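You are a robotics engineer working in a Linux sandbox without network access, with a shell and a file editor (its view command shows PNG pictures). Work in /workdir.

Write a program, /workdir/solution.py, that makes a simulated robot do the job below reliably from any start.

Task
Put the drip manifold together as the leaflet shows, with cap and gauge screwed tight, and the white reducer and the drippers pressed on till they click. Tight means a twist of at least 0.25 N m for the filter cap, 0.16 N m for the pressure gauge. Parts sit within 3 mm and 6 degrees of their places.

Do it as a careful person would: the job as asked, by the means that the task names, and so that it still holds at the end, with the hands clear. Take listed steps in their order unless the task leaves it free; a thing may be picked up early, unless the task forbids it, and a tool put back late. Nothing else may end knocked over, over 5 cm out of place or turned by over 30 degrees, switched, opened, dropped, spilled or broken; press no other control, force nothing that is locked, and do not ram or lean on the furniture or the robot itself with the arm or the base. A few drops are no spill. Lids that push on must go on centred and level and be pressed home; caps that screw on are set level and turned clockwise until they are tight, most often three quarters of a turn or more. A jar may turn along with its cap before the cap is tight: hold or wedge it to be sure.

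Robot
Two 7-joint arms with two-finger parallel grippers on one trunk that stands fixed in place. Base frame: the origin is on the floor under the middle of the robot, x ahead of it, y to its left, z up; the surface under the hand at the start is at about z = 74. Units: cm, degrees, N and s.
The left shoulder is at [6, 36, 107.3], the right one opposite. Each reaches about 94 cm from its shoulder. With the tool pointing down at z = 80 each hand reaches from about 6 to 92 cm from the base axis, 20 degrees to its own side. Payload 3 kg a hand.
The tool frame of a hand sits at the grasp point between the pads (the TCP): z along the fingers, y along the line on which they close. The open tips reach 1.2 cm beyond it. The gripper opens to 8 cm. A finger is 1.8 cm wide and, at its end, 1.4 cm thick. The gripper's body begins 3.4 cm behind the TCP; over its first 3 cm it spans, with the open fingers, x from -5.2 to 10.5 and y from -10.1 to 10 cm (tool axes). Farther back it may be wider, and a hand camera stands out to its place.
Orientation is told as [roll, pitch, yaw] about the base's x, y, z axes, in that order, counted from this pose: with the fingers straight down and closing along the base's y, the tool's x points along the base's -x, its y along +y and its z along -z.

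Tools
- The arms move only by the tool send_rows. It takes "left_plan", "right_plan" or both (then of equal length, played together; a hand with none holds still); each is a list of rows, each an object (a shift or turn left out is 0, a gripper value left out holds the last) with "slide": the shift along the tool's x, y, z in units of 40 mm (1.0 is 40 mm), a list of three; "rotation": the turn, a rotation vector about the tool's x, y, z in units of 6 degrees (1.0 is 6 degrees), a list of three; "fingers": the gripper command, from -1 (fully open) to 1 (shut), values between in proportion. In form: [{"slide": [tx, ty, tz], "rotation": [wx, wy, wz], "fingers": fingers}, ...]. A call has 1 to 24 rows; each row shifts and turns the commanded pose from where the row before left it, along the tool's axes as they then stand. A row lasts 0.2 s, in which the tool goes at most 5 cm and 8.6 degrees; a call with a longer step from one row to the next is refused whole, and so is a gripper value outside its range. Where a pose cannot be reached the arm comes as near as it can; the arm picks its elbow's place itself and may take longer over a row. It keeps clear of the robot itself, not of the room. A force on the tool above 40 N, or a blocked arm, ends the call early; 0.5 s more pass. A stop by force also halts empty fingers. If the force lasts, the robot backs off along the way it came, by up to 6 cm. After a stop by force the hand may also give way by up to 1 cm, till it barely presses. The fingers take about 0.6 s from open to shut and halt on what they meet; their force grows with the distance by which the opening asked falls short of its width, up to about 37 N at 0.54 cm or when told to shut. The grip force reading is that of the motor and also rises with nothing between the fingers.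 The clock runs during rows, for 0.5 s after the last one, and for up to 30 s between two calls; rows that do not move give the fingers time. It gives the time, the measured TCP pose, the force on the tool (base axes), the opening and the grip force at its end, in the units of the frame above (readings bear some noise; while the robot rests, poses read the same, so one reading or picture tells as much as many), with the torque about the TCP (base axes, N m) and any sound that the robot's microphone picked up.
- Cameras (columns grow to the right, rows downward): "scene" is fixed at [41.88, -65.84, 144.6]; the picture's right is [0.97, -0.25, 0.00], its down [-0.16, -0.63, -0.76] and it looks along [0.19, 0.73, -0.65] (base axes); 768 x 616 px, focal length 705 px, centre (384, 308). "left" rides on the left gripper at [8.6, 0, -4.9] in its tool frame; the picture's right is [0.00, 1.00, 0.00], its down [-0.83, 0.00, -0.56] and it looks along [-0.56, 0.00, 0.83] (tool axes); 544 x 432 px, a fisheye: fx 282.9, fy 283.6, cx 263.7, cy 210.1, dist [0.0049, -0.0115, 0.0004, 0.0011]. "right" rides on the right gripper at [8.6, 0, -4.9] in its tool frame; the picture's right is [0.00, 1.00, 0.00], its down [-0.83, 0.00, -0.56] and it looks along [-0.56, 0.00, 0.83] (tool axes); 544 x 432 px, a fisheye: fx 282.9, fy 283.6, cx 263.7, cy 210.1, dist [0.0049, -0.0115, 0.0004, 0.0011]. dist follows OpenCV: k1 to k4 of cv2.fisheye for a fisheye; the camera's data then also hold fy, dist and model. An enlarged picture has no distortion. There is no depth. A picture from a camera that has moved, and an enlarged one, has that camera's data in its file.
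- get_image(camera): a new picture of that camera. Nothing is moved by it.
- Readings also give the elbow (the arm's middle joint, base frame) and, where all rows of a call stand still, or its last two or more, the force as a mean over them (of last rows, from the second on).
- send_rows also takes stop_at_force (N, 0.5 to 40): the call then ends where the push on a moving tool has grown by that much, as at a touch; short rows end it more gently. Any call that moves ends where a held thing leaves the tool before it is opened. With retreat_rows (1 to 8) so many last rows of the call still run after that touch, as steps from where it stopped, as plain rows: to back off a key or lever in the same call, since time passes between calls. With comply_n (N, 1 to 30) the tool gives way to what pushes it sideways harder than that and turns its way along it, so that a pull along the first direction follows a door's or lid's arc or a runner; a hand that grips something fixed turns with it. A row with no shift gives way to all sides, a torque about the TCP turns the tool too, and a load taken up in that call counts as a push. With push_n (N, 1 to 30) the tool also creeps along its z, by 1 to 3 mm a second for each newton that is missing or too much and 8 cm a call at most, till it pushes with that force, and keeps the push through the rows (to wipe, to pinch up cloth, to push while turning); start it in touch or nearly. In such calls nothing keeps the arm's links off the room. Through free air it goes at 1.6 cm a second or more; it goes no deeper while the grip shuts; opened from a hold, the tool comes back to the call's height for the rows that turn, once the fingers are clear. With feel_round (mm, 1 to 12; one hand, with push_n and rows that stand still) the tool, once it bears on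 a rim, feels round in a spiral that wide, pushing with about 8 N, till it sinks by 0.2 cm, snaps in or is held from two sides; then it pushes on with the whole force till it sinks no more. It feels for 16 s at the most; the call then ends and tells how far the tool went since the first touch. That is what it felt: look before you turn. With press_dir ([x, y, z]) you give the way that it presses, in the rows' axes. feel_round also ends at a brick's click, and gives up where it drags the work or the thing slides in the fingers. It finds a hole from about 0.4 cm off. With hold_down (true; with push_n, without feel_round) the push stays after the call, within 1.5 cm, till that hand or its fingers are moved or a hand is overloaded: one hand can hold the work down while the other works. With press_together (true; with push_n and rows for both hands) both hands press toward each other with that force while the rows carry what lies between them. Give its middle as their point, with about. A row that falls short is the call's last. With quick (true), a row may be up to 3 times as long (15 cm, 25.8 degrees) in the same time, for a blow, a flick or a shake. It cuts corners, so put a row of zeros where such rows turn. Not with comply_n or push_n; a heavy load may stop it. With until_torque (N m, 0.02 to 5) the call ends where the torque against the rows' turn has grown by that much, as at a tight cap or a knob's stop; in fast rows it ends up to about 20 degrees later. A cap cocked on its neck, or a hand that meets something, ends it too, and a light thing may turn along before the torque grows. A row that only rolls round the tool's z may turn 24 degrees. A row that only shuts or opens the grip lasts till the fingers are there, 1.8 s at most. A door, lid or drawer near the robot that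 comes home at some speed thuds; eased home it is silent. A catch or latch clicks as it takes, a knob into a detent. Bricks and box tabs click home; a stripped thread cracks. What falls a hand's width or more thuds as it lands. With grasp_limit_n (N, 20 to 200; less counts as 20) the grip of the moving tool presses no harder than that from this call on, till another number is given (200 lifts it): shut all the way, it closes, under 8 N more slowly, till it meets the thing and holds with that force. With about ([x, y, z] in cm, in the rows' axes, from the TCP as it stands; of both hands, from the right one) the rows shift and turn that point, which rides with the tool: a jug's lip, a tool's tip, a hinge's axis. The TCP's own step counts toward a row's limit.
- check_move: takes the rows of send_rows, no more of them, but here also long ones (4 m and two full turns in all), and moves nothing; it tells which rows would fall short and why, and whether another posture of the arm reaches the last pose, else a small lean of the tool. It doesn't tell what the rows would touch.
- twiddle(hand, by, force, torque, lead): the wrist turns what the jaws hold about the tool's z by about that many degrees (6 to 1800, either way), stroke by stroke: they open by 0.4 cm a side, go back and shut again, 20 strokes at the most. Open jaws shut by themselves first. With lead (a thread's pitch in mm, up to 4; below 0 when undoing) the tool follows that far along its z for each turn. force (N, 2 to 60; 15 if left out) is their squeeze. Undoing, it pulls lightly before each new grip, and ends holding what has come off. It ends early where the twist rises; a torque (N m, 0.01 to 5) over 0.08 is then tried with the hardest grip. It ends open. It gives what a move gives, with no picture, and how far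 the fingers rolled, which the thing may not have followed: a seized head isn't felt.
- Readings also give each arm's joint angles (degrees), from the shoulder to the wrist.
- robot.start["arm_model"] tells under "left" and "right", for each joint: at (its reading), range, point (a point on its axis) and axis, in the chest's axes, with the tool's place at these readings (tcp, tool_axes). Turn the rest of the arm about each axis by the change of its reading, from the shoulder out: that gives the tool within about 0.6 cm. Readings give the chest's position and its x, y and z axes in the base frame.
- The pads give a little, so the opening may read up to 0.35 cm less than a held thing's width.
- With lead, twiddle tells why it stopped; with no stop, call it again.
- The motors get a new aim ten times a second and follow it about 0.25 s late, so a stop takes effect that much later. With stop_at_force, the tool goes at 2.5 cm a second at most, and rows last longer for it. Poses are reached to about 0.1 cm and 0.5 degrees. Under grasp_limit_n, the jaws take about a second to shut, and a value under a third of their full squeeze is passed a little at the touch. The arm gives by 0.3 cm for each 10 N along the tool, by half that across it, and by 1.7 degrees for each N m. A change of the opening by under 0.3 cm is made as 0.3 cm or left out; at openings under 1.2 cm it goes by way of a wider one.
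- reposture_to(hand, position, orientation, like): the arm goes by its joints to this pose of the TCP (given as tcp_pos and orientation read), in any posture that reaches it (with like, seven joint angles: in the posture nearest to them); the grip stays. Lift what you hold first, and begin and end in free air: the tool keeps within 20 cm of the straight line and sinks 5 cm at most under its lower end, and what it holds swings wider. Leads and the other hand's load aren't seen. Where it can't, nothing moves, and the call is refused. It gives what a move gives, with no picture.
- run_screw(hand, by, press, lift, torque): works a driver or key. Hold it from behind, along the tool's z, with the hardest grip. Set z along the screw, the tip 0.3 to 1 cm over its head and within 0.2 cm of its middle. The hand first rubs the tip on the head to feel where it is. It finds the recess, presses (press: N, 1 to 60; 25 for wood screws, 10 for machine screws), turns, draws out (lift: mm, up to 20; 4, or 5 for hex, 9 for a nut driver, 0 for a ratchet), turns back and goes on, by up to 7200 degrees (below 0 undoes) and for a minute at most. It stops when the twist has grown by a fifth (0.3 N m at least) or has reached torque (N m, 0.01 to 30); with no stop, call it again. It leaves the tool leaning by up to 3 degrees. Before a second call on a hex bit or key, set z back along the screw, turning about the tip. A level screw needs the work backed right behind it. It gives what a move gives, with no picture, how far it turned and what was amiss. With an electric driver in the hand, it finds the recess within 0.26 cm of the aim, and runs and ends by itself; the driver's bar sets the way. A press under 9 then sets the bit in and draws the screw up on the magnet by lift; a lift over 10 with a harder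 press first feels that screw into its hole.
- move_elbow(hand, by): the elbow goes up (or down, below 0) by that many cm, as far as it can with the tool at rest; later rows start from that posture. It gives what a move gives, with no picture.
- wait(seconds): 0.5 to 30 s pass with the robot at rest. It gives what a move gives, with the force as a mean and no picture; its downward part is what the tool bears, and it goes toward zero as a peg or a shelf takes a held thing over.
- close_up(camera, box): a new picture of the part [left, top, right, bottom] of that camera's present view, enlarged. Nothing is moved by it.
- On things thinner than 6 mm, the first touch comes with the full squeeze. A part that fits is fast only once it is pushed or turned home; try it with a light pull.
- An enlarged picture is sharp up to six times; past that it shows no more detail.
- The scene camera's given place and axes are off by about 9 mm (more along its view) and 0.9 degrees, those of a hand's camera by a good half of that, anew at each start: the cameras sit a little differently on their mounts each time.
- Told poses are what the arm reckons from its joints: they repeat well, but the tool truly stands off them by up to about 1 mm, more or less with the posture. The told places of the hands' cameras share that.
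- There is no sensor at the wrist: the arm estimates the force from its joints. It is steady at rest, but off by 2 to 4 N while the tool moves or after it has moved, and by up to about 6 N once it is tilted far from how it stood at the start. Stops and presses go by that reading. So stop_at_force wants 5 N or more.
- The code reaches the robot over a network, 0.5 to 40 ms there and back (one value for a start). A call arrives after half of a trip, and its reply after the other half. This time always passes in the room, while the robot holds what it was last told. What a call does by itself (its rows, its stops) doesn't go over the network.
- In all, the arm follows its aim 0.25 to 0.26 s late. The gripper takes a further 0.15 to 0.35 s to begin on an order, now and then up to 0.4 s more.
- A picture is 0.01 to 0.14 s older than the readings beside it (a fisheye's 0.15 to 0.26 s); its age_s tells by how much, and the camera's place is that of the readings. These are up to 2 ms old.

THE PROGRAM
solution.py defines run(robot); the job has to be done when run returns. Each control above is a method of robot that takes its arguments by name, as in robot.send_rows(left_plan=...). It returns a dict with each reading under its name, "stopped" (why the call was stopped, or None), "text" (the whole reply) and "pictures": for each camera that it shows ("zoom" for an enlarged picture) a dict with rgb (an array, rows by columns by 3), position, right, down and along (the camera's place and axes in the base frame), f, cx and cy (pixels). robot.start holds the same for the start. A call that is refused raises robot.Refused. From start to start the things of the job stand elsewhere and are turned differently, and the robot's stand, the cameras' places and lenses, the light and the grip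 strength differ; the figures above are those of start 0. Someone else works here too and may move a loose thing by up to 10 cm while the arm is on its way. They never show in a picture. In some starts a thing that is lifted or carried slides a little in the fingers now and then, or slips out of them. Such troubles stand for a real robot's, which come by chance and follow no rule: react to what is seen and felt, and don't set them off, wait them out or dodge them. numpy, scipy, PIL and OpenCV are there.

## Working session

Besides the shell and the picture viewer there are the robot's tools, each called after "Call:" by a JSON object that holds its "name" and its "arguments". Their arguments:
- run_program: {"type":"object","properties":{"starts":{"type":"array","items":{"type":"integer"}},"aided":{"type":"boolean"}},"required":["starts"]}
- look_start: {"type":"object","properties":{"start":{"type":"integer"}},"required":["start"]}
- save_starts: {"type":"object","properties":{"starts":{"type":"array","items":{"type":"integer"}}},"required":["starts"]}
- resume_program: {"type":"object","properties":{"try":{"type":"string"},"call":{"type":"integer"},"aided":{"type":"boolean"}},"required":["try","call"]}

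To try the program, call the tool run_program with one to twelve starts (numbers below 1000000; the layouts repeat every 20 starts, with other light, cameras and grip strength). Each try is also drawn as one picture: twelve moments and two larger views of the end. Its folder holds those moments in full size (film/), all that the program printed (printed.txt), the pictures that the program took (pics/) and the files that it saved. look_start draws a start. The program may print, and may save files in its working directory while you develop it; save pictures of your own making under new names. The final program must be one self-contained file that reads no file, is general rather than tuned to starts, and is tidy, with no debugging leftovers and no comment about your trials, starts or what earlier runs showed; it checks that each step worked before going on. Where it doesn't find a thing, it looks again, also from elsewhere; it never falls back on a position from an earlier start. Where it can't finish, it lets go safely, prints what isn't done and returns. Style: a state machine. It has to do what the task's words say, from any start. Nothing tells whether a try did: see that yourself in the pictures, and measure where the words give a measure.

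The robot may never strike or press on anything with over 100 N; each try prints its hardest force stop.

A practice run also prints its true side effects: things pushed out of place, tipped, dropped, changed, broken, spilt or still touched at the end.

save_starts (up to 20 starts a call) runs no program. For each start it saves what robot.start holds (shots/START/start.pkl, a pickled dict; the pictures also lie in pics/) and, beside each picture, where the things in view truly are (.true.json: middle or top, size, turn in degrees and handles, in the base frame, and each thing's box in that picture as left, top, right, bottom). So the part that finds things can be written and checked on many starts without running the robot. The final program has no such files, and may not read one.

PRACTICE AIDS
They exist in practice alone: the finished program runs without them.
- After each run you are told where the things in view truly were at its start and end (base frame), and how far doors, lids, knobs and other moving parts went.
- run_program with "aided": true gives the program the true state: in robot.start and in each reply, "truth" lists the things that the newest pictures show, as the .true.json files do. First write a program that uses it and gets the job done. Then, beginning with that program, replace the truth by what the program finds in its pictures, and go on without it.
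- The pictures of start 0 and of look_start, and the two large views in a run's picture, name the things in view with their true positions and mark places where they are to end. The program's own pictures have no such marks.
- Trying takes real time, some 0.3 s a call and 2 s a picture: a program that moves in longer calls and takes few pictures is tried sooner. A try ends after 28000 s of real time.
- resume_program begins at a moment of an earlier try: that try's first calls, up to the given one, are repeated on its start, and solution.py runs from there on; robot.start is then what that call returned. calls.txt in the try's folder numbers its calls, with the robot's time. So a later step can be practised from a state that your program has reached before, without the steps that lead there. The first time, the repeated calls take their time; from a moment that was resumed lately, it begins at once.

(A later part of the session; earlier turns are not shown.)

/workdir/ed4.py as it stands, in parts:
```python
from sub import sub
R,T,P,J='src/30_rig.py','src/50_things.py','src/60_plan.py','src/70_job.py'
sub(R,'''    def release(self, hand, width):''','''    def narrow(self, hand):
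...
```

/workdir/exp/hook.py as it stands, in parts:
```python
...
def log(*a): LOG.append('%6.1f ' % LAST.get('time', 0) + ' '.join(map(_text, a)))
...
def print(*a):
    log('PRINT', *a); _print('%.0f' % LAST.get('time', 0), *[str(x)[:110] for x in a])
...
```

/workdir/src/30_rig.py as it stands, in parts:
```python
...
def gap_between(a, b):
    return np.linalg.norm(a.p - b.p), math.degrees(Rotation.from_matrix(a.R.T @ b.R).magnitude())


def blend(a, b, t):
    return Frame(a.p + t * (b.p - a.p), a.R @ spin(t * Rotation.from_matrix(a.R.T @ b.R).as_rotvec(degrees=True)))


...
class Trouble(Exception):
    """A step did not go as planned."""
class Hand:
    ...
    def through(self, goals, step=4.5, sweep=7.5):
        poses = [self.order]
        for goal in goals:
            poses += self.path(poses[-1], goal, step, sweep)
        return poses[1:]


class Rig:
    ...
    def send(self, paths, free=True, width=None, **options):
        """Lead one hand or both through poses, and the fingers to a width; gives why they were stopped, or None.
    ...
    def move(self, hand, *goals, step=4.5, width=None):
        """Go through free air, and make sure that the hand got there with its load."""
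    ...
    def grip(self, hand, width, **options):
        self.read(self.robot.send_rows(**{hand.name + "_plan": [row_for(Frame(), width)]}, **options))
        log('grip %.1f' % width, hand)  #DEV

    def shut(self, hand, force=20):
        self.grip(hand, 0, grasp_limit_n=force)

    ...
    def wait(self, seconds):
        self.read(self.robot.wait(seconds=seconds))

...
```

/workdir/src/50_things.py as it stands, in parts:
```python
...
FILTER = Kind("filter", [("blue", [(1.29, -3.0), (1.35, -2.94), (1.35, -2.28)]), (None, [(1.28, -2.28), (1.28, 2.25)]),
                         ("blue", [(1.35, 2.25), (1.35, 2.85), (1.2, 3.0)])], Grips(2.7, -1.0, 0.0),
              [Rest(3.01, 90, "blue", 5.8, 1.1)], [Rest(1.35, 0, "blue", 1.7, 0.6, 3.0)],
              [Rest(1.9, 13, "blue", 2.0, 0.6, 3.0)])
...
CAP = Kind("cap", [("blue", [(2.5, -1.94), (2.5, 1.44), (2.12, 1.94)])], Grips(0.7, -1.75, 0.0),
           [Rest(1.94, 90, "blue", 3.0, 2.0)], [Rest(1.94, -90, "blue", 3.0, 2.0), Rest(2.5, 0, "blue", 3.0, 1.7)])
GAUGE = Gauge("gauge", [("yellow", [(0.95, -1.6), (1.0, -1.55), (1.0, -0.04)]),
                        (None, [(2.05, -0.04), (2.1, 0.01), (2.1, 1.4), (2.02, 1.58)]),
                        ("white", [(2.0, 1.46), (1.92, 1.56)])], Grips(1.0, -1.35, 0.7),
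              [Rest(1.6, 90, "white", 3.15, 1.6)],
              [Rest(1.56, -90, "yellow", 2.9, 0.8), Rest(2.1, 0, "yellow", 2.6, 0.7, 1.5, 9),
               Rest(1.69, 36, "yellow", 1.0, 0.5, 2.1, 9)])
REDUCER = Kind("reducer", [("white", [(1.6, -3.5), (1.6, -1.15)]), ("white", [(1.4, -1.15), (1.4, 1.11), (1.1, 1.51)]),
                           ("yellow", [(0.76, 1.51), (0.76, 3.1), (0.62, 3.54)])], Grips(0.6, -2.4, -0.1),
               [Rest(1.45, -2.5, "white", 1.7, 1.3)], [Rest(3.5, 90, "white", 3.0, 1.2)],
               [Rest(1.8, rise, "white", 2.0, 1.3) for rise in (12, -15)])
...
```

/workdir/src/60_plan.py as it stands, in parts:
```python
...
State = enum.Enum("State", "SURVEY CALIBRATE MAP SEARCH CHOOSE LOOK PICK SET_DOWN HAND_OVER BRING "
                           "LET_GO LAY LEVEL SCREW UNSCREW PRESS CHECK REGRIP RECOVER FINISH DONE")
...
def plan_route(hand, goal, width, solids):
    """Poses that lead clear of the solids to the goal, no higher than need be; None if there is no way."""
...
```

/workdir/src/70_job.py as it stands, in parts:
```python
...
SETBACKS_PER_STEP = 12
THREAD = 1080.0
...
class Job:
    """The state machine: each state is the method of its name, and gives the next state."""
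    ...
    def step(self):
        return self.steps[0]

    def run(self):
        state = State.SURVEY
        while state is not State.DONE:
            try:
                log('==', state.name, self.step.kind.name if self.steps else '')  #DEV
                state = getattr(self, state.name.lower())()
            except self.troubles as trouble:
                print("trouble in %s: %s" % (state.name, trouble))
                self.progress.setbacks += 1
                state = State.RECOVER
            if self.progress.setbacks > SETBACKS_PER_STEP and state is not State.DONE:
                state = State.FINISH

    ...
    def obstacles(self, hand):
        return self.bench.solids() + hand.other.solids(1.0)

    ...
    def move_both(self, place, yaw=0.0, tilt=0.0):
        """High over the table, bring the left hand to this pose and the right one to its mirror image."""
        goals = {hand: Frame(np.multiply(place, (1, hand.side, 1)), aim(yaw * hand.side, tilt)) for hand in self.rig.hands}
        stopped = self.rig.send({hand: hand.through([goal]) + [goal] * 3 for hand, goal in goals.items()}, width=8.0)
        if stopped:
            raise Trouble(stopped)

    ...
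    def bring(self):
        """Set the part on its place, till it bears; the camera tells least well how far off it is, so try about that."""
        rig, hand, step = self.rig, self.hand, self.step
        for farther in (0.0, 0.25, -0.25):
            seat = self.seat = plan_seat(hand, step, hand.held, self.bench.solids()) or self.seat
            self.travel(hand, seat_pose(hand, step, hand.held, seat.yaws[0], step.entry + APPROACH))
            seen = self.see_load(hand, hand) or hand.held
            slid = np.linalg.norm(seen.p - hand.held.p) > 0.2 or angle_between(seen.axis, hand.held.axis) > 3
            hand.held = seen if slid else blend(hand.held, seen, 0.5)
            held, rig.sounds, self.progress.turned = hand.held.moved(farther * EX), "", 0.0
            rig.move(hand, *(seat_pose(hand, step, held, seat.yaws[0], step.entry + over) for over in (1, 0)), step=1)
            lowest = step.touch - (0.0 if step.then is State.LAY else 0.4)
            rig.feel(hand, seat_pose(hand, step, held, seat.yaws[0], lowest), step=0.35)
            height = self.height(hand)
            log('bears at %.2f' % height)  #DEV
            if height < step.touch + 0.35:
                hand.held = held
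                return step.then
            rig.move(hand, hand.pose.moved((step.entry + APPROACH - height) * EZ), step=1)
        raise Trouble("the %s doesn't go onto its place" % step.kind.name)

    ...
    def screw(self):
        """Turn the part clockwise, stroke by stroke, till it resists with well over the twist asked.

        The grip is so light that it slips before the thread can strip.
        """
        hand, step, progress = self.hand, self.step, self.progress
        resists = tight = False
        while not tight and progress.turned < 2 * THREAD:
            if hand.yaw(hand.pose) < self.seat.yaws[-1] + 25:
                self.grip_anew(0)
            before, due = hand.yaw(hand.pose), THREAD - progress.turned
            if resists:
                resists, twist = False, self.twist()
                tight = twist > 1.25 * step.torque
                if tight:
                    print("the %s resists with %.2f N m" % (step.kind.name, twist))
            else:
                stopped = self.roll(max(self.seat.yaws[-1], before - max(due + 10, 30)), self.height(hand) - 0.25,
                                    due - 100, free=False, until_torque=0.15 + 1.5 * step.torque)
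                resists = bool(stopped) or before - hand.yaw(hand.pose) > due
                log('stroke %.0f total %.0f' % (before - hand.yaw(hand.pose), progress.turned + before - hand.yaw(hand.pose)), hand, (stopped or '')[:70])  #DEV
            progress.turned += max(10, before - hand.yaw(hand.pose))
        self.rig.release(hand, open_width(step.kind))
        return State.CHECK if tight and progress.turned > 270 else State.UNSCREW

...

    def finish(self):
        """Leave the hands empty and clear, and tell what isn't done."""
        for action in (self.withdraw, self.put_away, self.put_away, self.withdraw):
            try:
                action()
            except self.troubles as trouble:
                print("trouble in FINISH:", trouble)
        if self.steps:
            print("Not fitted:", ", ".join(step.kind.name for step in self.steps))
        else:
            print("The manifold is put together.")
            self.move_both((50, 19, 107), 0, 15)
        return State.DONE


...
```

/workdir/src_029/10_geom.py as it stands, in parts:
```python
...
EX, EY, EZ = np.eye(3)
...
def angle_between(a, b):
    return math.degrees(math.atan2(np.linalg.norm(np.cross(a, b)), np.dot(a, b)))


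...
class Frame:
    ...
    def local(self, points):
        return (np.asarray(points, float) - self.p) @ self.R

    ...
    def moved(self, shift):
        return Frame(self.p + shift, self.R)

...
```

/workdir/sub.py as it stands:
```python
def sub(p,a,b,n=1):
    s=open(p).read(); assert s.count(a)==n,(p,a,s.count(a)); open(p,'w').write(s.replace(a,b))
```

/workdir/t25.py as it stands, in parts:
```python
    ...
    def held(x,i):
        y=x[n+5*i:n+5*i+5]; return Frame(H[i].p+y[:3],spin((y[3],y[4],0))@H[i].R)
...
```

```bash
cd /workdir && cat src/60_plan.py; cat build.py; cat lg.sh
```

```text
# ---------------------------------------------------------------- the leaflet's steps, and planning

State = enum.Enum("State", "SURVEY CALIBRATE MAP SEARCH CHOOSE LOOK PICK SET_DOWN HAND_OVER BRING "
                           "LET_GO LAY LEVEL SCREW UNSCREW PRESS CHECK REGRIP RECOVER FINISH DONE")

# place: of the fitted part's middle, in the manifold's frame; entry and touch: the heights above it at which
# the part is still free and at which it first bears; then: the state that fastens it; torque: what is tight.
Step = namedtuple("Step", "kind place entry touch then torque", defaults=[0.0])
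STEPS = [Step(FILTER, (0, HOUSING_Y, 7.0), 4.6, 0.0, State.LET_GO),
         Step(SEAL, (0, HOUSING_Y, 6.65), 4.6, 3.7, State.LAY),
         Step(CAP, (0, HOUSING_Y, 8.8), 3.6, 0.6, State.SCREW, 0.25),
         Step(GAUGE, (0, STUD_Y, 7.0), 1.6, 0.6, State.SCREW, 0.16),
         Step(REDUCER, (0, NIPPLE_Y, 8.5), 2.5, 0.17, State.PRESS),
         *(Step(kind, SOCKETS[socket] + 0.65 * EZ, 1.9, 0.2, State.PRESS) for kind, socket in
           ((RED, 0), (RED, 4), (GREEN, 2), (GREEN, 3), (YELLOW, 1), (YELLOW, 5)))]

HOVER = 3.5
APPROACH = 2.5
HOLD_TILTS = (0, -8, -16, -24, 8, 16, 24)
MEETING = (48.0, 0.0)
NARROWEST_V = 83.0
SEAL_WALL = 2.14
GOOD_GRASP, IMPOSSIBLE = 5.0, 60.0
DICE = np.random.default_rng(0)
Seat = namedtuple("Seat", "cost hand tilt yaws")
Grasp = namedtuple("Grasp", "cost hand part pose width span then seat x", defaults=[None, None])


def cheapest(options, judge):
    """The best of (cost, ...) options; judge gives one with its full cost, which is no lower, or None."""
    best = None
    for option in sorted(options, key=lambda option: option[0]):
        if best and option[0] >= best[0]:
            break
        judged = judge(option)
        if judged and (not best or judged[0] < best[0]):
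            best = judged
    return best


def crowding(gap):
    """A cost for having little room."""
    return 1 / min(gap, 0.8) - 1 / 0.8


def usual_hold(kind, tilt):
    """The part's frame in the tool's, when it is held for fitting."""
    if kind is SEAL:
        return Frame((0, SEAL_WALL, kind.grips.hold), aim(0, tilt)).inverse()
    return Frame((0, 0, kind.grips.hold), aim(0, tilt)).inverse()


def tilt_of(held):
    """0 for a part that is held from its outlet end, -90 crosswise, -180 from its inlet end."""
    return (math.degrees(math.atan2(held.axis[0], -held.axis[2])) + 270) % 360 - 270


def seat_pose(hand, step, held, yaw, height):
    """The tool pose that holds the part upright, this high above its place."""
    axes = swing(aim(yaw) @ held.axis, EZ) @ aim(yaw)
    return Frame(hand.manifold(step.place) + height * EZ - axes @ held.p, axes)


def open_width(kind):
    """An opening that frees a fitted part."""
    return 1.6 if kind is SEAL else 2 * max(r for r, low, high in kind.drums if high > kind.grips.hold - 1.2) + 0.8


def holds_for_fitting(hand, kind):
    return -0.45 < hand.width - (open_width(kind) - 0.8) < 0.3


def plan_seat(hand, step, held, solids):
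    """The yaw at which the hand can fit the part; for screwing, the longest clockwise run of yaws."""
    middle = hand.bearing(hand.manifold(step.place)) - 45 * hand.side
    lowest = step.entry if step.then is State.LAY else 0.0
    costs = {}
    for yaw in middle + np.arange(140, -141, -10):
        low, high = (seat_pose(hand, step, held, yaw, height) for height in (lowest, step.entry + APPROACH))
        if hand.reaches(low) and hand.reaches(high):
            gap = hand_room(low, open_width(step.kind), solids, ample=0.8)
            if gap > 0.1:
                costs[yaw] = hand.strain(low) + crowding(gap) + abs(yaw - middle - 30 * hand.side) / 150
    tilt = tilt_of(held)
    if step.then is State.SCREW:
        good = [yaw for yaw in costs if costs[yaw] < 5]
        runs = [[yaw for _, yaw in run] for _, run in
                itertools.groupby(enumerate(good), lambda item: round(item[1] - middle + 10 * item[0]))]
        seats = [Seat(abs(tilt) / 4 + np.mean([costs[yaw] for yaw in run]) + 30 / len(run), hand, tilt, run)
                 for run in runs if len(run) > 4]
    else:
        seats = [Seat(abs(tilt) / 4 + cost, hand, tilt, [yaw]) for yaw, cost in costs.items()]
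    return min(seats, key=lambda seat: seat.cost, default=None)


def plan_seats(hands, step, solids):
    seats = [plan_seat(hand, step, usual_hold(step.kind, tilt), solids) for hand in hands for tilt in HOLD_TILTS]
    return [seat for seat in seats if seat]


def plan_levelling(hand, step, seen, solids):
    """The hand's poses across a seal that hangs askew: as it hangs, and when it is level at its place."""
    options = []
    for yaw, tilt in itertools.product(range(0, 360, 10), HOLD_TILTS):
        hold = Frame(R=aim(yaw, tilt)).slid((0, 0, -0.65))
        poses = [Frame(seen.p, swing(EZ, seen.axis)) @ hold, Frame(hand.manifold(step.place)) @ hold]
        tried = [poses[0], poses[0].moved(HOVER * EZ), poses[1].moved(0.9 * EZ)]
        if all(hand.reaches(pose) and hand_room(pose, 6.2, solids) > 0.05 for pose in tried):
            leaning = sum(angle_between(pose.axis, -EZ) ** 2 for pose in poses) / 200
            options.append((leaning + 20 * abs(poses[0].R[2, 1]) + hand.strain(poses[0]), poses))
    return min(options, key=lambda option: option[0], default=(0, None))[1]


def on_post(part):
    return part.kind is SEAL and part.frame.p[2] > TABLE + 1.9 and abs(part.frame.axis[2]) > 0.97


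def fitting_grasps(part, seat):
    """For a part that stands: the hand that fits it takes it as it will hold it there."""
    if part.frame.axis[2] > 0.97 and not on_post(part):
        hold = usual_hold(part.kind, seat.tilt).inverse()
        for yaw in range(0, 360, 15):
            pose = Frame(part.frame.p, swing(EZ, part.frame.axis) @ turn(EZ, yaw)) @ hold
            yield Grasp(seat.cost, seat.hand, part, pose, 0, 0, State.BRING, seat)


def passing_grasps(part, seat):
    """For a part that lies or stands on its head: the other hand takes it by its inlet end."""
    axis = part.frame.axis
    if part.kind is SEAL or axis[2] > 0.4:
        return
    yaws = range(0, 360, 15) if axis[2] < -0.97 else [heading(axis)]
    for yaw, tilt in itertools.product(yaws, (0, 15, 30, 42) if axis[2] < -0.4 else (0, -12, 12)):
        pose = Frame(part.frame((0, 0, part.kind.grips.handle - (axis[2] > -0.4) * abs(tilt) / 50)), aim(yaw, tilt))
        opening = -seat.tilt - tilt_of(pose.inverse() @ part.frame)
        if opening > NARROWEST_V:
            cost = seat.cost + abs(tilt) / (15 if axis[2] < -0.4 else 5) + abs(opening - 90) / 20
            yield Grasp(cost, seat.hand.other, part, pose, 0, 0, State.HAND_OVER, seat)


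def seal_grasps(part, hand):
    """To move the seal: across it while it is on its post, else by its wall."""
    up = swing(EZ, part.frame.axis * np.sign(part.frame.axis[2]))
    for yaw in range(0, 360, 15):
        out = up @ turn(EZ, yaw) @ EY
        ways = [(0, (0, 0, SEAL.grips.handle), aim(yaw))] if on_post(part) else [
            (abs(tilt) / 8 + 8 * max(0, -out[2]), SEAL_WALL * out + SEAL.grips.hold * EZ, aim(yaw + flip, tilt))
            for flip in (0, 180) for tilt in (0, -15, 15, -28)]
        for cost, offset, axes in ways:
            yield Grasp(cost, hand, part, Frame(part.frame.p + offset, axes), 0, 0, State.SET_DOWN)


def straddle(part, pose):
    """The pose shifted so that the part is midway between the fingers, and the part's width there."""
    q = pose.local(part.frame(part.kind.skin))
    between = q[(abs(q[:, 0]) < 0.95) & (q[:, 2] < 2.5), 1]
    if not len(between):
        return pose, 0.0
    return pose.slid((0, (between.max() + between.min()) / 2, 0)), np.ptp(between)


def off_ground(part, pose, width, clear):
    """The pose drawn back till the fingertips clear what the part rests on."""
    ground = part.frame(part.kind.skin)[:, 2].min()
    ground = ground if ground > TABLE + 0.6 and not on_post(part) else TABLE
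    back = max(0, ground + clear - pose(finger_skin(round(width, 1)))[:, 2].min()) / -pose.axis[2]
    return pose.slid((0, 0, -back))


def judge_grasp(grasp, solids):
    """The grasp with its opening and its full cost; None if it can't be made."""
    hand, part, pose = grasp.hand, grasp.part, grasp.pose
    if hand.overreach(pose) or hand.overreach(pose.moved(HOVER * EZ)):
        return None
    if part.kind is SEAL and not on_post(part):
        span, widths, clear = 0.6, (1.6, 1.25), 0.05
    else:
        (pose, span), clear, solids = straddle(part, pose), 0.2, solids + part.solids()
        widths = [width for width in span + np.array([2.0, 1.3, 0.85, 0.6]) if 1.2 < width < 8]
    judged = []
    for width in widths:
        raised = off_ground(part, pose, width, clear)
        gap = hand_room(raised, width, solids, ample=0.8)
        if gap > 0.1:
            cost = grasp.cost + crowding(gap) + hand.strain(raised) - 0.05 * (width - widths[0])
            judged.append(grasp._replace(cost=cost, pose=raised, width=width, span=span))
    return min(judged, key=lambda grasp: grasp.cost, default=None)


def free_grasp(hand, part, solids, x):
    """Any hold that serves to move the part; its cost is over IMPOSSIBLE if it can't be made.

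    x holds the tool's yaw, tilt and lean, its shifts along its x, y and z, and the opening to spare.
    """
    yaw, tilt, lean, along, aside, back, spare = x
    kind, standing = part.kind, abs(part.frame.axis[2]) > 0.97
    ends = part.frame(np.outer(kind.ends, EZ))
    spot = ends[ends[:, 2].argmax()] - 0.8 * EZ if standing else part.frame((0, 0, kind.grips.waist))
    pose, span = straddle(part, Frame(spot + turn(EZ, yaw) @ (along, 0, 0), aim(yaw, tilt, lean)))
    width = float(np.clip(span + spare + 2 * abs(aside), 1.25, 8))
    pose = off_ground(part, pose.slid((0, aside, -back)), width, 0.2)
    axis = pose.local(np.linspace(*ends, 30))
    edge = abs(axis[:, 0]).min()
    depth = axis[abs(axis[:, 0]) < edge + 0.4, 2].min() + 0.6 * standing
    skew = math.degrees(math.asin(min(1, abs(part.frame.axis @ pose.R[:, 1]))))
    gap = hand_room(pose, width, solids + part.solids(), ample=0.8)
    for closing in (span, (span + width) / 2):
        gap = room(pose(finger_skin(round(closing, 1))), solids, gap)
    cost = (np.interp(skew, (0, 25, 45, 57, 70, 90), (0, 2.5, 4, 7, 3.5, 2)) + abs(tilt) / 10 + abs(lean) / 4 + abs(along)
            + 1.5 * abs(aside) + 6 * edge + 6 * max(0, depth - 0.5) + crowding(max(gap, 0.1)) + hand.strain(pose))
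    excess = np.maximum(0, [4 * (0.1 - gap), 4 * (edge - 0.45), 4 * (depth - 1.15), 0.3 - span,
                            span + 2 * abs(aside) + 0.3 - width, hand.overreach(pose, 0.6)]).sum()
    cost = IMPOSSIBLE + 100 * excess + cost / 10 if excess else cost
    return Grasp(cost, hand, part, pose, width, span, State.SET_DOWN, x=x)


def plan_move(hands, part, solids, former=None):
    """The best grasp by which to move the part, or None: a plain one or the former one, else one searched for."""
    if part.kind is SEAL:
        return cheapest([grasp for hand in hands for grasp in seal_grasps(part, hand)],
                        lambda grasp: judge_grasp(grasp, solids))
    solids = [solid for solid in solids if solid.distance(part.frame.p) < 20]
    slacks = {hand: hand.slack(Frame(part.frame.p, aim())) for hand in hands}
    hands = [hand for hand in hands if slacks[hand] > min(2, max(slacks.values()) - 3)]
    tried = [free_grasp(hand, part, solids, (yaw, 0, 0, 0, 0, 0, spare)) for hand in hands
             for yaw in heading(part.frame.axis) + np.arange(0, 360, 15) for spare in (1.4, 0.7)]
    enough = GOOD_GRASP
    if former and former.x is not None:
        tried.append(free_grasp(former.hand, part, solids, former.x))
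        enough = max(enough, former.cost + 2)
    best = min(tried, key=lambda grasp: grasp.cost)
    for sector, fair in ((120, 13), (30, 21), (20, IMPOSSIBLE)):
        for hand, twist in itertools.product(hands, range(-195, 165, sector)):
            if best.cost < enough:
                return best
            yaw = hand.bearing(part.frame.p) - 45 * hand.side + twist
            bounds = [(yaw, yaw + sector), (-30, 55), (-22, 22), (-2.3, 2.3), (-3, 3), (0, 1), (0.5, 2)]
            x = differential_evolution(lambda x: free_grasp(hand, part, solids, x).cost, bounds, popsize=7,
                                       maxiter=36, seed=DICE, polish=False, tol=0, recombination=0.9).x
            best = min(best, free_grasp(hand, part, solids, x), key=lambda grasp: grasp.cost)
        enough = max(enough, fair)
    return best if best.cost < IMPOSSIBLE else None


def plan_grasp(hands, parts, seats, bench, detour, former=None):
    """The best way to take one of the parts toward a seat: straight, passed on, or, at a cost, moved first."""
    solids = {part: bench.solids(part) for part in parts}
    options = [grasp for part in parts for seat in seats
               for grasp in (*fitting_grasps(part, seat), *passing_grasps(part, seat)) if grasp.hand in hands]
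    direct = cheapest(options, lambda grasp: judge_grasp(grasp, solids[grasp.part]))
    detour += min((seat.cost for seat in seats), default=0)
    if direct and direct.cost < detour:
        return direct
    moved = min(filter(None, (plan_move(hands, part, solids[part], former) for part in parts)),
                key=lambda grasp: grasp.cost, default=None)
    return direct if not moved or direct and direct.cost < moved.cost + detour else moved


def plan_set_down(hand, axes, width, solids, picker):
    """A pose that sets the load down in the open, turned so that the picker, and best both hands, can take it."""
    kind, held = hand.load.kind, hand.held
    axis = axes @ held.axis
    rise = math.degrees(math.asin(np.clip(axis[2], -1, 1)))
    rises = [rest.rise for rest in kind.rests + kind.tumbles] + [-90] * (kind in (SEAL, FILTER))
    rise = min(rises, key=lambda other: abs(other - rise))
    rested = Frame(R=swing(axis, turn(EZ, heading(axis)) @ turn(EY, -rise) @ EX) @ axes)
    lying = abs(rise) < 80

    def judge(option):
        cost, spot, share, yaw = option
        level = turn(EZ, yaw - heading(axis)) @ blend(Frame(R=axes), rested, share).R
        depth = min((hand.load_skin() @ level.T)[:, 2].min(), (finger_skin(round(width, 1)) @ level.T)[:, 2].min() - 0.08)
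        pose = Frame((*(spot - level @ held.p)[:2], TABLE - depth), level)
        if hand.reaches(pose, 3) and hand_room(pose, width, solids) > 0.5:
            for taker in (hand, hand.other):
                taken = Frame(spot, aim(yaw if lying else taker.bearing(spot)))
                cost += (20 if taker is picker else 2) * (taker.strain(taken) > 1 or not taker.reaches(taken))
            return cost + hand.strain(pose) + gap_between(Frame(R=level), Frame(R=hand.pose.R))[1] / 200, pose

    spots = level_grid((53, 0), (9, 30), 3.0, TABLE + 1).reshape(-1, 3)
    gaps = np.min([solid.distance(spots) for solid in solids], axis=0)
    costs = 2 * np.maximum(0, 10 - gaps) + np.linalg.norm(spots - hand.pose.p, axis=1) / 12
    costs += np.maximum(0, abs(spots[:, 1] - (10 * picker.side if picker else 0)) - 16) / 3
    options = [(costs[i] + 20 * (1 - share) + lying * abs(yaw) / 60, spots[i], share, yaw)
               for i in np.argsort(costs)[:10] if gaps[i] > 4.5
               for share in (1, 0.75, 0.5, 0.25, 0) for yaw in range(-180, 180, 15)]
    best = cheapest(options, judge)


def plan_meeting(giver, tilt, solids):
    """The giver's pose and the taker's axes for passing the load on, the two hands in a V."""
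    kind = giver.load.kind
    half = -(tilt + tilt_of(giver.held)) / 2
    axes = aim(90 * giver.side, -half)
    for z in np.arange(TABLE + 7, TABLE + 30):
        pose = Frame((*MEETING, z), aim(-90 * giver.side, -half))
        taking = Frame((pose @ giver.held)((0, 0, kind.grips.hold)), axes)
        if min(hand_room(pose, 6.0, solids, giver.load_skin()), hand_room(taking, 6.0, solids)) > 2.5:
            break
    return pose, axes


def plan_route(hand, goal, width, solids):
    """Poses that lead clear of the solids to the goal, no higher than need be; None if there is no way."""
    start, load = hand.order, hand.load_skin()
    need = min(2.0 if hand.load else 1.2, min(hand_room(pose, width, solids, load) for pose in (start, goal)) - 0.1)

    def lifted(pose, z, back):
        via = Frame((*pose.p[:2], max(z, pose.p[2])), pose.R)
        inward = unit((hand.shoulder - pose.p) * (1, 1, 0))
        via = via.moved(back * inward)
        return via.moved(inward * np.clip(min(2.0, hand.slack(pose)) - hand.slack(via), 0, 10) * 1.1)

    low = min(start.p[2], goal.p[2])
    ways = [(rise + 1.5 * back + 3 * early, rise, back, early) for rise in (0, 2, 4, 6, 9, 12, 16, 22, 28)
            for back in (0, 6, 14) for early in range(3 if back else 1)]
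    for _, rise, back, early in sorted(ways):
        z = low + rise
        vias = [lifted(start, z, 0), lifted(start, z, back), lifted(goal, z, back), lifted(goal, z, 0), goal]
        vias = vias[:3] + vias[4:] if early == 1 else vias[1:] if early == 2 else vias
        goals = []
        for via in vias:
            if max(gap_between(via, goals[-1] if goals else start)) > 0.3 or via is goal:
                goals.append(via)
        poses = hand.through(goals, 1.5, 7.5)
        if all(hand.reaches(pose, 0.3) or max(gap_between(pose, start)) < 8 for pose in poses[::2]):
            if all(hand_room(pose, width, solids, load, need + 0.1) > need for pose in poses):
                return goals
    return None


def plan_viewpoints(hand, target, points, solids, yaw=None):
    """Poses from which the hand's camera sees the points best, from different sides."""
    bearing, scored = hand.bearing(target), []
    for swerve, tilt, distance in itertools.product(range(-120, 121, 30), (15, 32, 0, -15), (20, 25, 31)):
        pose = facing(target, bearing + swerve, tilt, distance)
        if hand.reaches(pose, 2) and pose.p[2] > TABLE + 9:
            hidden = 1 - in_sight(pose(hand.mount.p), points, solids).mean()
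            turning = abs(wrap(bearing + swerve - (bearing if yaw is None else yaw)))
            scored.append((12 * hidden + abs(tilt - 15) / 20 + distance / 8 + turning / 120 + hand.strain(pose), pose))
    chosen = []
    for _, pose in sorted(scored, key=lambda item: item[0]):
        eye = pose(CAMERA.p)
        if all(np.linalg.norm(eye - other(CAMERA.p)) > 9 for other in chosen) and hand_room(pose, 8.0, solids) > 2:
            chosen.append(pose)
            yield pose


# build.py [final] [extra files]: makes solution.py
import sys,glob
src=''.join(open(f).read() for f in sorted(glob.glob('/workdir/src/[0-9]*.py')))
if 'final' in sys.argv[1:]:
    src=''.join(l for l in src.splitlines(True) if not l.rstrip().endswith('#DEV'))
else:
    src+='\n\n'+''.join(open(f).read() for f in sys.argv[1:]+['/workdir/exp/hook.py'])
compile(src,'solution.py','exec'); open('/workdir/solution.py','w').write(src); print(len(src.splitlines()),'lines')
#!/bin/bash
# lg.sh run [width]: compact log
sed 's/ J\[[^]]*\]//' /workdir/runs/$1/log.txt | grep -v '\[pic' | cut -c1-${2:-175}
```

```bash
cd /workdir && export OMP_NUM_THREADS=1 && python3 - <<'E'
from sub import sub
sub('src/70_job.py', """            slid = np.linalg.norm(seen.p - hand.held.p) > 0.2 or angle_between(seen.axis, hand.held.axis) > 3
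            hand.held = seen if slid else blend(hand.held, seen, 0.5)
""", """            shift, tilt = np.linalg.norm(seen.p - hand.held.p), angle_between(seen.axis, hand.held.axis)
            slid = shift > 0.2 or tilt > (7 if step.kind is CAP else 3)
            hand.held = seen if slid else blend(hand.held, seen, 0.5)
""")
sub('src/70_job.py', "progress.turned < 2 * THREAD", "progress.turned < 3 * THREAD")
E
for d in runs/0[12]*_start* runs/03*_start*; do if [ -f $d/printed.txt ]; then n=$(grep -c "slipped\|no longer\|not on its\|not round" $d/printed.txt); [ "$n" != 0 ] && echo "$d: $(grep -h 'slipped\|no longer\|not on its\|not round' $d/printed.txt | sed 's/trouble in //' | tr '\n' '|' | cut -c1-330)"; fi; done; ls runs | wc -l; cat exp/q5.py; cat exp/hook.py
```

```text
runs/024_start6: 296 LOOK: the gauge is no longer where it was|1089 LOOK: the yellow dripper is no longer where it was|
runs/026_start105: 211 PICK: the seal slipped out of the fingers|279 BRING: the seal slipped out of the fingers|712 PICK: the reducer slipped out of the fingers|804 HAND_OVER: the reducer slipped out of the fingers|
runs/026_start110: 532 HAND_OVER: the reducer slipped out of the fingers|
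runs/026_start115: 478 SET_DOWN: the reducer slipped out of the fingers|
runs/029_start242: 909 BRING: the red dripper slipped out of the fingers|
runs/034_start318: 835 PICK: the yellow dripper slipped out of the fingers|879 PICK: the yellow dripper slipped out of the fingers|
runs/034_start319: 1038 HAND_OVER: the yellow dripper slipped out of the fingers|
93
def drive(job,state,until=(State.DONE,),limit=5):
    while state not in until and state is not State.DONE:
        try:
            log('==',state.name,job.step.kind.name if job.steps else '')
            state=getattr(job,state.name.lower())()
        except job.troubles as trouble:
            print("trouble in %s: %s"%(state.name,trouble)); job.progress.setbacks+=1; state=State.RECOVER
        if job.progress.setbacks>limit and state is not State.DONE: state=State.FINISH
    return state
def run(robot):
    job = Job(robot); drive(job, State.SURVEY, (State.CHOOSE,))
    rig, bench = job.rig, job.bench
    rng = np.random.default_rng(int(abs(bench.manifold.p[1] * 1000)))
    hand = rig.right; job.take_over(hand)
    def score(p): return room(p.frame.p, bench.solids(p), 14) - max(0, 12 - hand.slack(Frame(p.frame.p, aim()))) - max(0, p.frame.p[1] + 5) - max(0, 50 - p.frame.p[0])
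    trials = [(skew, aside, slow) for skew, aside in ((30, 0), (45, 0), (57, 0), (68, 0), (80, 0), (90, 0), (90, 1.2), (0, 1.5), (20, 1.2), (40, 0.8), (50, 0), (62, 0)) for slow in (0, 1)]
    for skew, aside, slow in trials:
      try:
        part = max((p for p in bench.loose if p.kind in (RED, GREEN, YELLOW)), key=score)
        pose = next(plan_viewpoints(hand, part.frame.p, part.frame(part.kind.skin[::7]), bench.solids(part)))
        job.travel(hand, pose, 8.0)
        bench.find_loose([rig.look(hand)], (part.frame.p[:2], (14, 14)))
        found = [p for p in bench.of_kind(part.kind) if p.support]
        if not found: print('lost'); continue
        new = min(found, key=lambda p: np.linalg.norm(p.frame.p - part.frame.p))
        moved = np.linalg.norm(new.frame.p - part.frame.p); part = new
        job.sharpen(hand, part)
        options = [free_grasp(hand, part, bench.solids(part), (heading(part.frame.axis) + flip + s * skew, 0, 0, 0, t * aside, 0, 1.4)) for flip in (0, 180) for s in (1, -1) for t in (1, -1)]
        options = [g for g in options if g.cost < IMPOSSIBLE]
        if not options: print('none', skew, aside); continue
        g = min(options, key=lambda g: abs(wrap(tool_yaw(g.pose) - tool_yaw(hand.pose))) / 50 + hand.strain(g.pose) + rng.uniform(0, 2))
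        job.travel(hand, g.pose.moved(2.9 * EZ), g.width)
        rig.feel(hand, g.pose, force=7, step=0.5)
        t0 = LAST['time']
        if slow:
            ws = np.arange(hand.width - 0.3, 1.6, -0.3)[:24]
            rows = [row_for(Frame((0, 0, 0.004 * (-1) ** i)), w) for i, w in enumerate(ws)]
            rig.read(robot.send_rows(right_plan=rows, grasp_limit_n=20))
        t1 = LAST['time']; w1 = hand.width
        rig.shut(hand); w2 = hand.width
        rig.move(hand, g.pose.moved(1.5 * EZ), step=1.2); w3 = hand.width
        print('TRIAL (prev moved %.1f) skew %d aside %.1f slow %d (%.1fs) w %.2f %.2f %.2f' % (moved, skew, aside, slow, t1 - t0, w1, w2, w3))
        rig.move(hand, g.pose, step=0.8); rig.grip(hand, min(8, max(w3, 2) + 1.5))
        rig.move(hand, g.pose.moved(4 * EZ), step=1.5)
      except job.troubles as t:
        print('trouble', t); job.withdraw()
    job.withdraw()
import pickle, time, sys, traceback
np.set_printoptions(precision=2, suppress=True, linewidth=250)
SHOTS, LAST, LOG, CALLS, T0 = [], {}, [], [0], time.time()
_view = Rig.view
def _saving(self, hand, picture, screens=()):
    v = _view(self, hand, picture, screens)
    f = sys._getframe(1); names = []
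    while f and len(names) < 5: names.append(f.f_code.co_name); f = f.f_back
    ok, png = cv2.imencode('.png', picture['rgb'])
    loads = {h.name: (h.load.kind.name, h.held.p.copy(), h.held.R.copy()) for h in self.hands if h.load}
    SHOTS.append(dict({k: x for k, x in picture.items() if k != 'rgb'}, png=png, cam=hand.name if hand else 'scene', who=names, mount=(hand.mount.p, hand.mount.R) if hand else None,
                      gain=hand.gain if hand else np.ones(3), poses={h.name: (h.pose.p, h.pose.R, h.width) for h in self.hands}, loads=loads,
                      manifold=(hand.manifold.p, hand.manifold.R) if hand and hand.manifold else None,
                      screens=[(s.frame.p, s.frame.R, s.half) for s in v.screens], time=LAST.get('time')))
    LOG.append('   [pic %d %s %s]' % (len(SHOTS) - 1, SHOTS[-1]['cam'], '<'.join(names[:3])))
    return v
Rig.view = _saving
_read = Rig.read
def _reading(self, reply):
    LAST.clear(); LAST.update(reply)
    if reply.get('heard'): LOG.append('   HEARD %s at %.1f' % (reply['heard'], reply['time']))
    return _read(self, reply)
Rig.read = _reading
def _text(a):
    if isinstance(a, Hand):
        R = a.pose.R
        return '%s %s y%.0f t%.0f F%s M%s w%.2f' % (a.name[0].upper(), a.pose.p, heading(-(swing(a.pose.axis, -EZ) @ R)[:, 0]), math.degrees(math.asin(R[2, 0])), a.force.round(1), a.moment, a.width) + (' J%s' % a.joints.round().astype(int) if VERBOSE_JOINTS else '')
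    if isinstance(a, Grasp):
        R = a.pose.R
        return '%s %s %s c%.1f %s y%.0f t%.0f l%.0f w%.2f span%.2f %s' % (a.part.kind.name, a.then.name, a.hand.name, a.cost, a.pose.p, heading(-(swing(a.pose.axis, -EZ) @ R)[:, 0]), math.degrees(math.asin(R[2, 0])), math.degrees(math.asin(R[2, 1])), a.width, a.span,
            'seat %s t%.0f c%.1f n%d' % (a.seat.hand.name, a.seat.tilt, a.seat.cost, len(a.seat.yaws)) if a.seat else '')
    return str(a)
VERBOSE_JOINTS = True
def log(*a): LOG.append('%6.1f ' % LAST.get('time', 0) + ' '.join(map(_text, a)))
_print = print
def print(*a):
    log('PRINT', *a); _print('%.0f' % LAST.get('time', 0), *[str(x)[:110] for x in a])
def dump():
    pickle.dump(SHOTS, open('shots.pkl', 'wb')); open('log.txt', 'w').write('\n'.join(LOG) + '\n')
_run = run
def run(robot):
    try: _run(robot)
    except Exception: LOG.append(traceback.format_exc()); raise
    finally: _print('robot %.0f s, real %.0f s, cpu %.0f s, %d pics' % (LAST.get('time', 0), time.time() - T0, time.process_time(), len(SHOTS))); dump()
```

```bash
cd /workdir && export OMP_NUM_THREADS=1 && python3 - <<'E'
from sub import sub
sub('src/70_job.py', """        for action in (self.withdraw, self.put_away, self.put_away, self.withdraw):
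            try:
                action()
            except self.troubles as trouble:
                print("trouble in FINISH:", trouble)
        if self.steps:
            print("Not fitted:", ", ".join(step.kind.name for step in self.steps))
        else:
            print("The manifold is put together.")
            self.move_both((50, 19, 107), 0, 15)
        return State.DONE
""", """        for action in (self.withdraw, self.put_away, self.put_away, self.withdraw, self.stand_back):
            try:
                action()
            except self.troubles as trouble:
                print("trouble in FINISH:", trouble)
        left = ", ".join(step.kind.name for step in self.steps)
        print("Not fitted: " + left if left else "The manifold is put together.")
        return State.DONE
""")
sub('src/70_job.py', """    def finish(self):
""", """    def stand_back(self):
        if all(not hand.load and gap_between(hand.pose, hand.park)[0] < 1 for hand in self.rig.hands):
            self.move_both((50, 19, 107), 0, 15)

    def finish(self):
""")
E
cat > exp/q6.py <<'E'
def run(robot):
    job = Job(robot)
    todo = {FILTER, CAP, GAUGE}
    forced = {(FILTER, State.REGRIP), (GAUGE, State.UNSCREW), (CAP, State.REGRIP), (REDUCER, State.REGRIP)}
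    rng = np.random.default_rng(int(robot.start['pictures']['scene']['rgb'].sum()) % 100000)
    travel = job.travel
    def dropping(hand, goal, width=None):
        if hand.load and hand.load.kind in todo and sys._getframe(1).f_code.co_name == 'bring':
            todo.discard(hand.load.kind)
            goals = plan_route(hand, goal, hand.width, job.obstacles(hand))
            poses = hand.through(goals, 2.5)
            n = max(1, int(len(poses) * rng.uniform(0.15, 1.0)))
            job.rig.send({hand: poses[:n] + [poses[n - 1]] * 2})
            name = hand.load.kind.name
            print('TEST drop', name, 'at', hand.pose.p, 'rel', job.bench.manifold.local(hand.pose.p))
            job.rig.grip(hand, hand.width + 0.8); job.rig.wait(0.7); job.rig.shut(hand)
            raise Trouble('the %s slipped' % name)
        travel(hand, goal, width)
    job.travel = dropping
    state = State.SURVEY
    while state is not State.DONE:
        try:
            if state is State.CHECK and job.steps:
                for kind, to in list(forced):
                    if kind is job.step.kind:
                        forced.discard((kind, to)); print('TEST force', to.name, kind.name)
                        if to is State.REGRIP: job.rig.move(job.hand, job.hand.pose.moved(max(4.0, kind.ends[1] + 2) * EZ), step=1.8)
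                        state = to
            log('==', state.name, job.step.kind.name if job.steps else '')
            state = getattr(job, state.name.lower())()
        except job.troubles as trouble:
            print("trouble in %s: %s" % (state.name, trouble)); job.progress.setbacks += 1; state = State.RECOVER
        if state is not State.DONE and (job.progress.setbacks > SETBACKS_PER_STEP or len(job.steps) <= 6): state = State.FINISH
E
python3 build.py exp/q6.py
```

```text
2112 lines
```

Call:
{"name": "run_program", "arguments": {"starts": [340,341,342,343]}}

```text
start 340: the program ran to its end; ended at 1120 s after 593 calls; force stops 0; side effects: none; picture: runs/035_start340/film.png
truly, at the start (base frame, cm): mesh filter middle [77.0, 27.6, 77.0], turned -164.0 degrees; rubber seal middle [63.0, 37.2, 76.2], turned -90.0 degrees; filter cap middle [65.3, 5.8, 75.9], turned -45.0 degrees; pressure gauge middle [59.9, 18.5, 75.6], turned -138.0 degrees; pressure reducer middle [50.8, 41.8, 75.5], turned -111.0 degrees; dripper middle [72.3, -31.8, 75.0], turned -36.0 degrees; dripper middle [56.6, -9.3, 75.0], turned 48.0 degrees; dripper middle [76.0, -17.9, 75.0], turned 52.0 degrees; dripper middle [76.6, -22.6, 75.0], turned -125.0 degrees; dripper middle [68.1, -8.1, 75.0], turned -122.0 degrees; dripper middle [63.7, -10.8, 75.0], turned -42.0 degrees
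truly, at the end (base frame, cm): rubber seal middle [74.0, 17.0, 80.6], turned -124.0 degrees; filter cap middle [74.0, 17.0, 82.8], turned 135.0 degrees; pressure gauge middle [74.0, 10.8, 81.0], turned -92.0 degrees; pressure reducer middle [74.0, 23.0, 82.5], turned -136.0 degrees; dripper middle [72.3, -31.8, 75.0], turned -36.0 degrees; dripper middle [56.6, -9.3, 75.0], turned 48.0 degrees; dripper middle [76.0, -17.9, 75.0], turned 52.0 degrees; dripper middle [76.6, -22.6, 75.0], turned -125.0 degrees; dripper middle [68.1, -8.1, 75.0], turned -122.0 degrees; dripper middle [63.7, -10.8, 75.0], turned -42.0 degrees
95 TEST drop filter at [77.08 27.63 84.71] rel [ 3.09 26.41 10.75]
100 trouble in BRING: the filter slipped
224 TEST force REGRIP filter
339 TEST drop cap at [62.76 11.91 83.34] rel [-11.24  10.69   9.38]
345 trouble in BRING: the cap slipped
459 the cap resists with 0.48 N m
461 TEST force REGRIP cap
490 the cap resists with 0.34 N m
509 TEST drop gauge at [59.68 18.55 89.06] rel [-14.32  17.34  15.1 ]
515 trouble in BRING: the gauge slipped
688 the gauge resists with 0.60 N m
689 TEST force UNSCREW gauge
946 the gauge resists with 0.33 N m
970 trouble in SET_DOWN: the reducer slipped out of the fingers
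1096 TEST force REGRIP reducer
1120 Not fitted: red dripper, red dripper, green dripper, green dripper, yellow dripper, yellow dripper
robot 1120 s, real 2231 s, cpu 113 s, 93 pics

start 341: the program ran to its end; ended at 1131 s after 600 calls; force stops 0; side effects: none; picture: runs/035_start341/film.png
truly, at the start (base frame, cm): mesh filter middle [78.6, 23.2, 77.0], turned 140.0 degrees; rubber seal middle [58.0, 37.2, 76.2], turned -90.0 degrees; filter cap middle [67.4, 40.5, 75.9], turned 146.0 degrees; pressure gauge middle [50.0, -1.5, 75.6], turned 36.0 degrees; pressure reducer middle [55.8, 18.5, 75.5], turned -153.0 degrees; dripper middle [75.5, 11.8, 75.1], turned 11.0 degrees; dripper middle [62.0, 20.3, 75.0], turned -106.0 degrees; dripper middle [78.0, -13.5, 75.0], turned -38.0 degrees; dripper middle [71.0, -22.9, 75.0], turned -114.0 degrees; dripper middle [58.8, -0.5, 75.0], turned -115.0 degrees; dripper middle [78.4, -33.3, 75.0], turned 162.0 degrees
truly, at the end (base frame, cm): rubber seal middle [69.0, 17.0, 80.6], turned -127.0 degrees; filter cap middle [69.0, 17.0, 82.8], turned 164.0 degrees; pressure gauge middle [69.0, 10.8, 81.0], turned 149.0 degrees; pressure reducer middle [69.0, 23.0, 82.5], turned -137.0 degrees; dripper middle [43.9, 12.3, 75.0], turned 90.0 degrees; dripper middle [62.0, 20.3, 75.0], turned -106.0 degrees; dripper middle [78.0, -13.5, 75.0], turned -38.0 degrees; dripper middle [71.0, -22.9, 75.0], turned -114.0 degrees; dripper middle [58.8, -0.5, 75.0], turned -115.0 degrees; dripper middle [78.4, -33.3, 75.0], turned 162.0 degrees
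134 TEST drop filter at [78.27 22.99 89.2 ] rel [ 9.22 21.71 15.21]
138 trouble in BRING: the filter slipped
268 TEST force REGRIP filter
376 TEST drop cap at [67.5  40.5  83.84] rel [-1.53 39.24  9.85]
381 trouble in BRING: the cap slipped
562 the cap resists with 0.66 N m
564 TEST force REGRIP cap
592 the cap resists with 0.48 N m
613 TEST drop gauge at [57.13  3.14 82.37] rel [-11.96   1.89   8.38]
617 trouble in BRING: the gauge slipped
779 the gauge resists with 0.35 N m
781 TEST force UNSCREW gauge
1012 the gauge resists with 0.35 N m
1108 TEST force REGRIP reducer
1132 Not fitted: red dripper, red dripper, green dripper, green dripper, yellow dripper, yellow dripper
robot 1132 s, real 2243 s, cpu 112 s, 93 pics

start 342: the program ran to its end; ended at 948 s after 516 calls; force stops 0; side effects: none; picture: runs/035_start342/film.png
truly, at the start (base frame, cm): mesh filter middle [75.0, 27.0, 77.0], turned 78.0 degrees; rubber seal middle [58.0, 17.2, 76.2], turned -90.0 degrees; filter cap middle [69.8, 14.0, 75.9], turned 72.0 degrees; pressure gauge middle [69.2, 29.0, 75.6], turned 11.0 degrees; pressure reducer middle [48.2, 5.6, 75.5], turned -138.0 degrees; dripper middle [54.6, -20.2, 75.0], turned 48.0 degrees; dripper middle [63.3, -27.8, 75.0], turned -30.0 degrees; dripper middle [72.0, -32.7, 75.0], turned -151.0 degrees; dripper middle [60.1, -4.2, 75.0], turned -83.0 degrees; dripper middle [50.8, -40.5, 75.0], turned -179.0 degrees; dripper middle [52.4, -33.4, 75.0], turned 145.0 degrees
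truly, at the end (base frame, cm): rubber seal middle [69.0, -3.0, 80.6], turned -140.0 degrees; filter cap middle [69.0, -3.0, 82.8], turned 95.0 degrees; pressure gauge middle [69.0, -9.2, 81.0], turned 86.0 degrees; pressure reducer middle [69.0, 3.0, 82.5], turned -143.0 degrees; dripper middle [54.6, -20.2, 75.0], turned 48.0 degrees; dripper middle [63.3, -27.8, 75.0], turned -30.0 degrees; dripper middle [72.0, -32.7, 75.0], turned -151.0 degrees; dripper middle [60.1, -4.2, 75.0], turned -83.0 degrees; dripper middle [50.8, -40.5, 75.0], turned -179.0 degrees; dripper middle [52.4, -33.4, 75.0], turned 145.0 degrees
86 TEST drop filter at [72.48 13.92 86.59] rel [ 3.52 32.72 12.59]
91 trouble in BRING: the filter slipped
173 TEST force REGRIP filter
287 TEST drop cap at [69.88 14.03 83.28] rel [ 0.92 32.84  9.28]
292 trouble in BRING: the cap slipped
401 the cap resists with 0.66 N m
404 TEST force REGRIP cap
434 the cap resists with 0.35 N m
455 TEST drop gauge at [69.12 26.64 89.15] rel [ 0.2  45.45 15.15]
461 trouble in BRING: the gauge slipped
625 the gauge resists with 0.32 N m
627 TEST force UNSCREW gauge
859 the gauge resists with 0.31 N m
924 TEST force REGRIP reducer
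948 Not fitted: red dripper, red dripper, green dripper, green dripper, yellow dripper, yellow dripper
robot 948 s, real 1956 s, cpu 83 s, 78 pics

start 343: the program ran to its end; ended at 953 s after 518 calls; force stops 0; side effects: none; picture: runs/035_start343/film.png
truly, at the start (base frame, cm): mesh filter middle [71.5, 26.6, 77.0], turned 91.0 degrees; rubber seal middle [63.0, 22.2, 76.2], turned -90.0 degrees; filter cap middle [51.6, 8.6, 75.9], turned 155.0 degrees; pressure gauge middle [55.8, 26.9, 75.6], turned -53.0 degrees; pressure reducer middle [83.6, 21.2, 75.5], turned -21.0 degrees; dripper middle [55.9, -4.4, 75.0], turned 6.0 degrees; dripper middle [68.3, -21.9, 75.0], turned 78.0 degrees; dripper middle [81.5, -31.0, 75.0], turned 52.0 degrees; dripper middle [64.2, -24.7, 75.0], turned -83.0 degrees; dripper middle [90.8, -39.6, 75.0], turned -94.0 degrees; dripper middle [59.2, -35.6, 75.0], turned 115.0 degrees
truly, at the end (base frame, cm): rubber seal middle [74.0, 2.0, 80.6], turned -139.0 degrees; filter cap middle [74.0, 2.0, 82.8], turned -137.0 degrees; pressure gauge middle [74.0, -4.2, 81.0], turned 114.0 degrees; pressure reducer middle [74.0, 8.0, 82.5], turned -43.0 degrees; dripper middle [55.9, -4.4, 75.0], turned 6.0 degrees; dripper middle [68.3, -21.9, 75.0], turned 78.0 degrees; dripper middle [81.5, -31.0, 75.0], turned 52.0 degrees; dripper middle [64.2, -24.7, 75.0], turned -83.0 degrees; dripper middle [90.8, -39.6, 75.0], turned -94.0 degrees; dripper middle [59.2, -35.6, 75.0], turned 115.0 degrees
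77 TEST drop filter at [71.94 22.4  86.14] rel [-2.1  36.29 12.13]
82 trouble in BRING: the filter slipped
138 TEST force REGRIP filter
251 TEST drop cap at [55.74  7.3  85.18] rel [-18.27  21.16  11.17]
256 trouble in BRING: the cap slipped
371 the cap resists with 0.56 N m
373 TEST force REGRIP cap
401 the cap resists with 0.48 N m
427 TEST drop gauge at [73.9  -4.18 89.17] rel [-0.09  9.71 15.16]
432 trouble in BRING: the gauge slipped
610 the gauge resists with 0.33 N m
612 TEST force UNSCREW gauge
860 the gauge resists with 0.33 N m
925 TEST force REGRIP reducer
953 Not fitted: red dripper, red dripper, green dripper, green dripper, yellow dripper, yellow dripper
robot 953 s, real 1944 s, cpu 73 s, 77 pics
```

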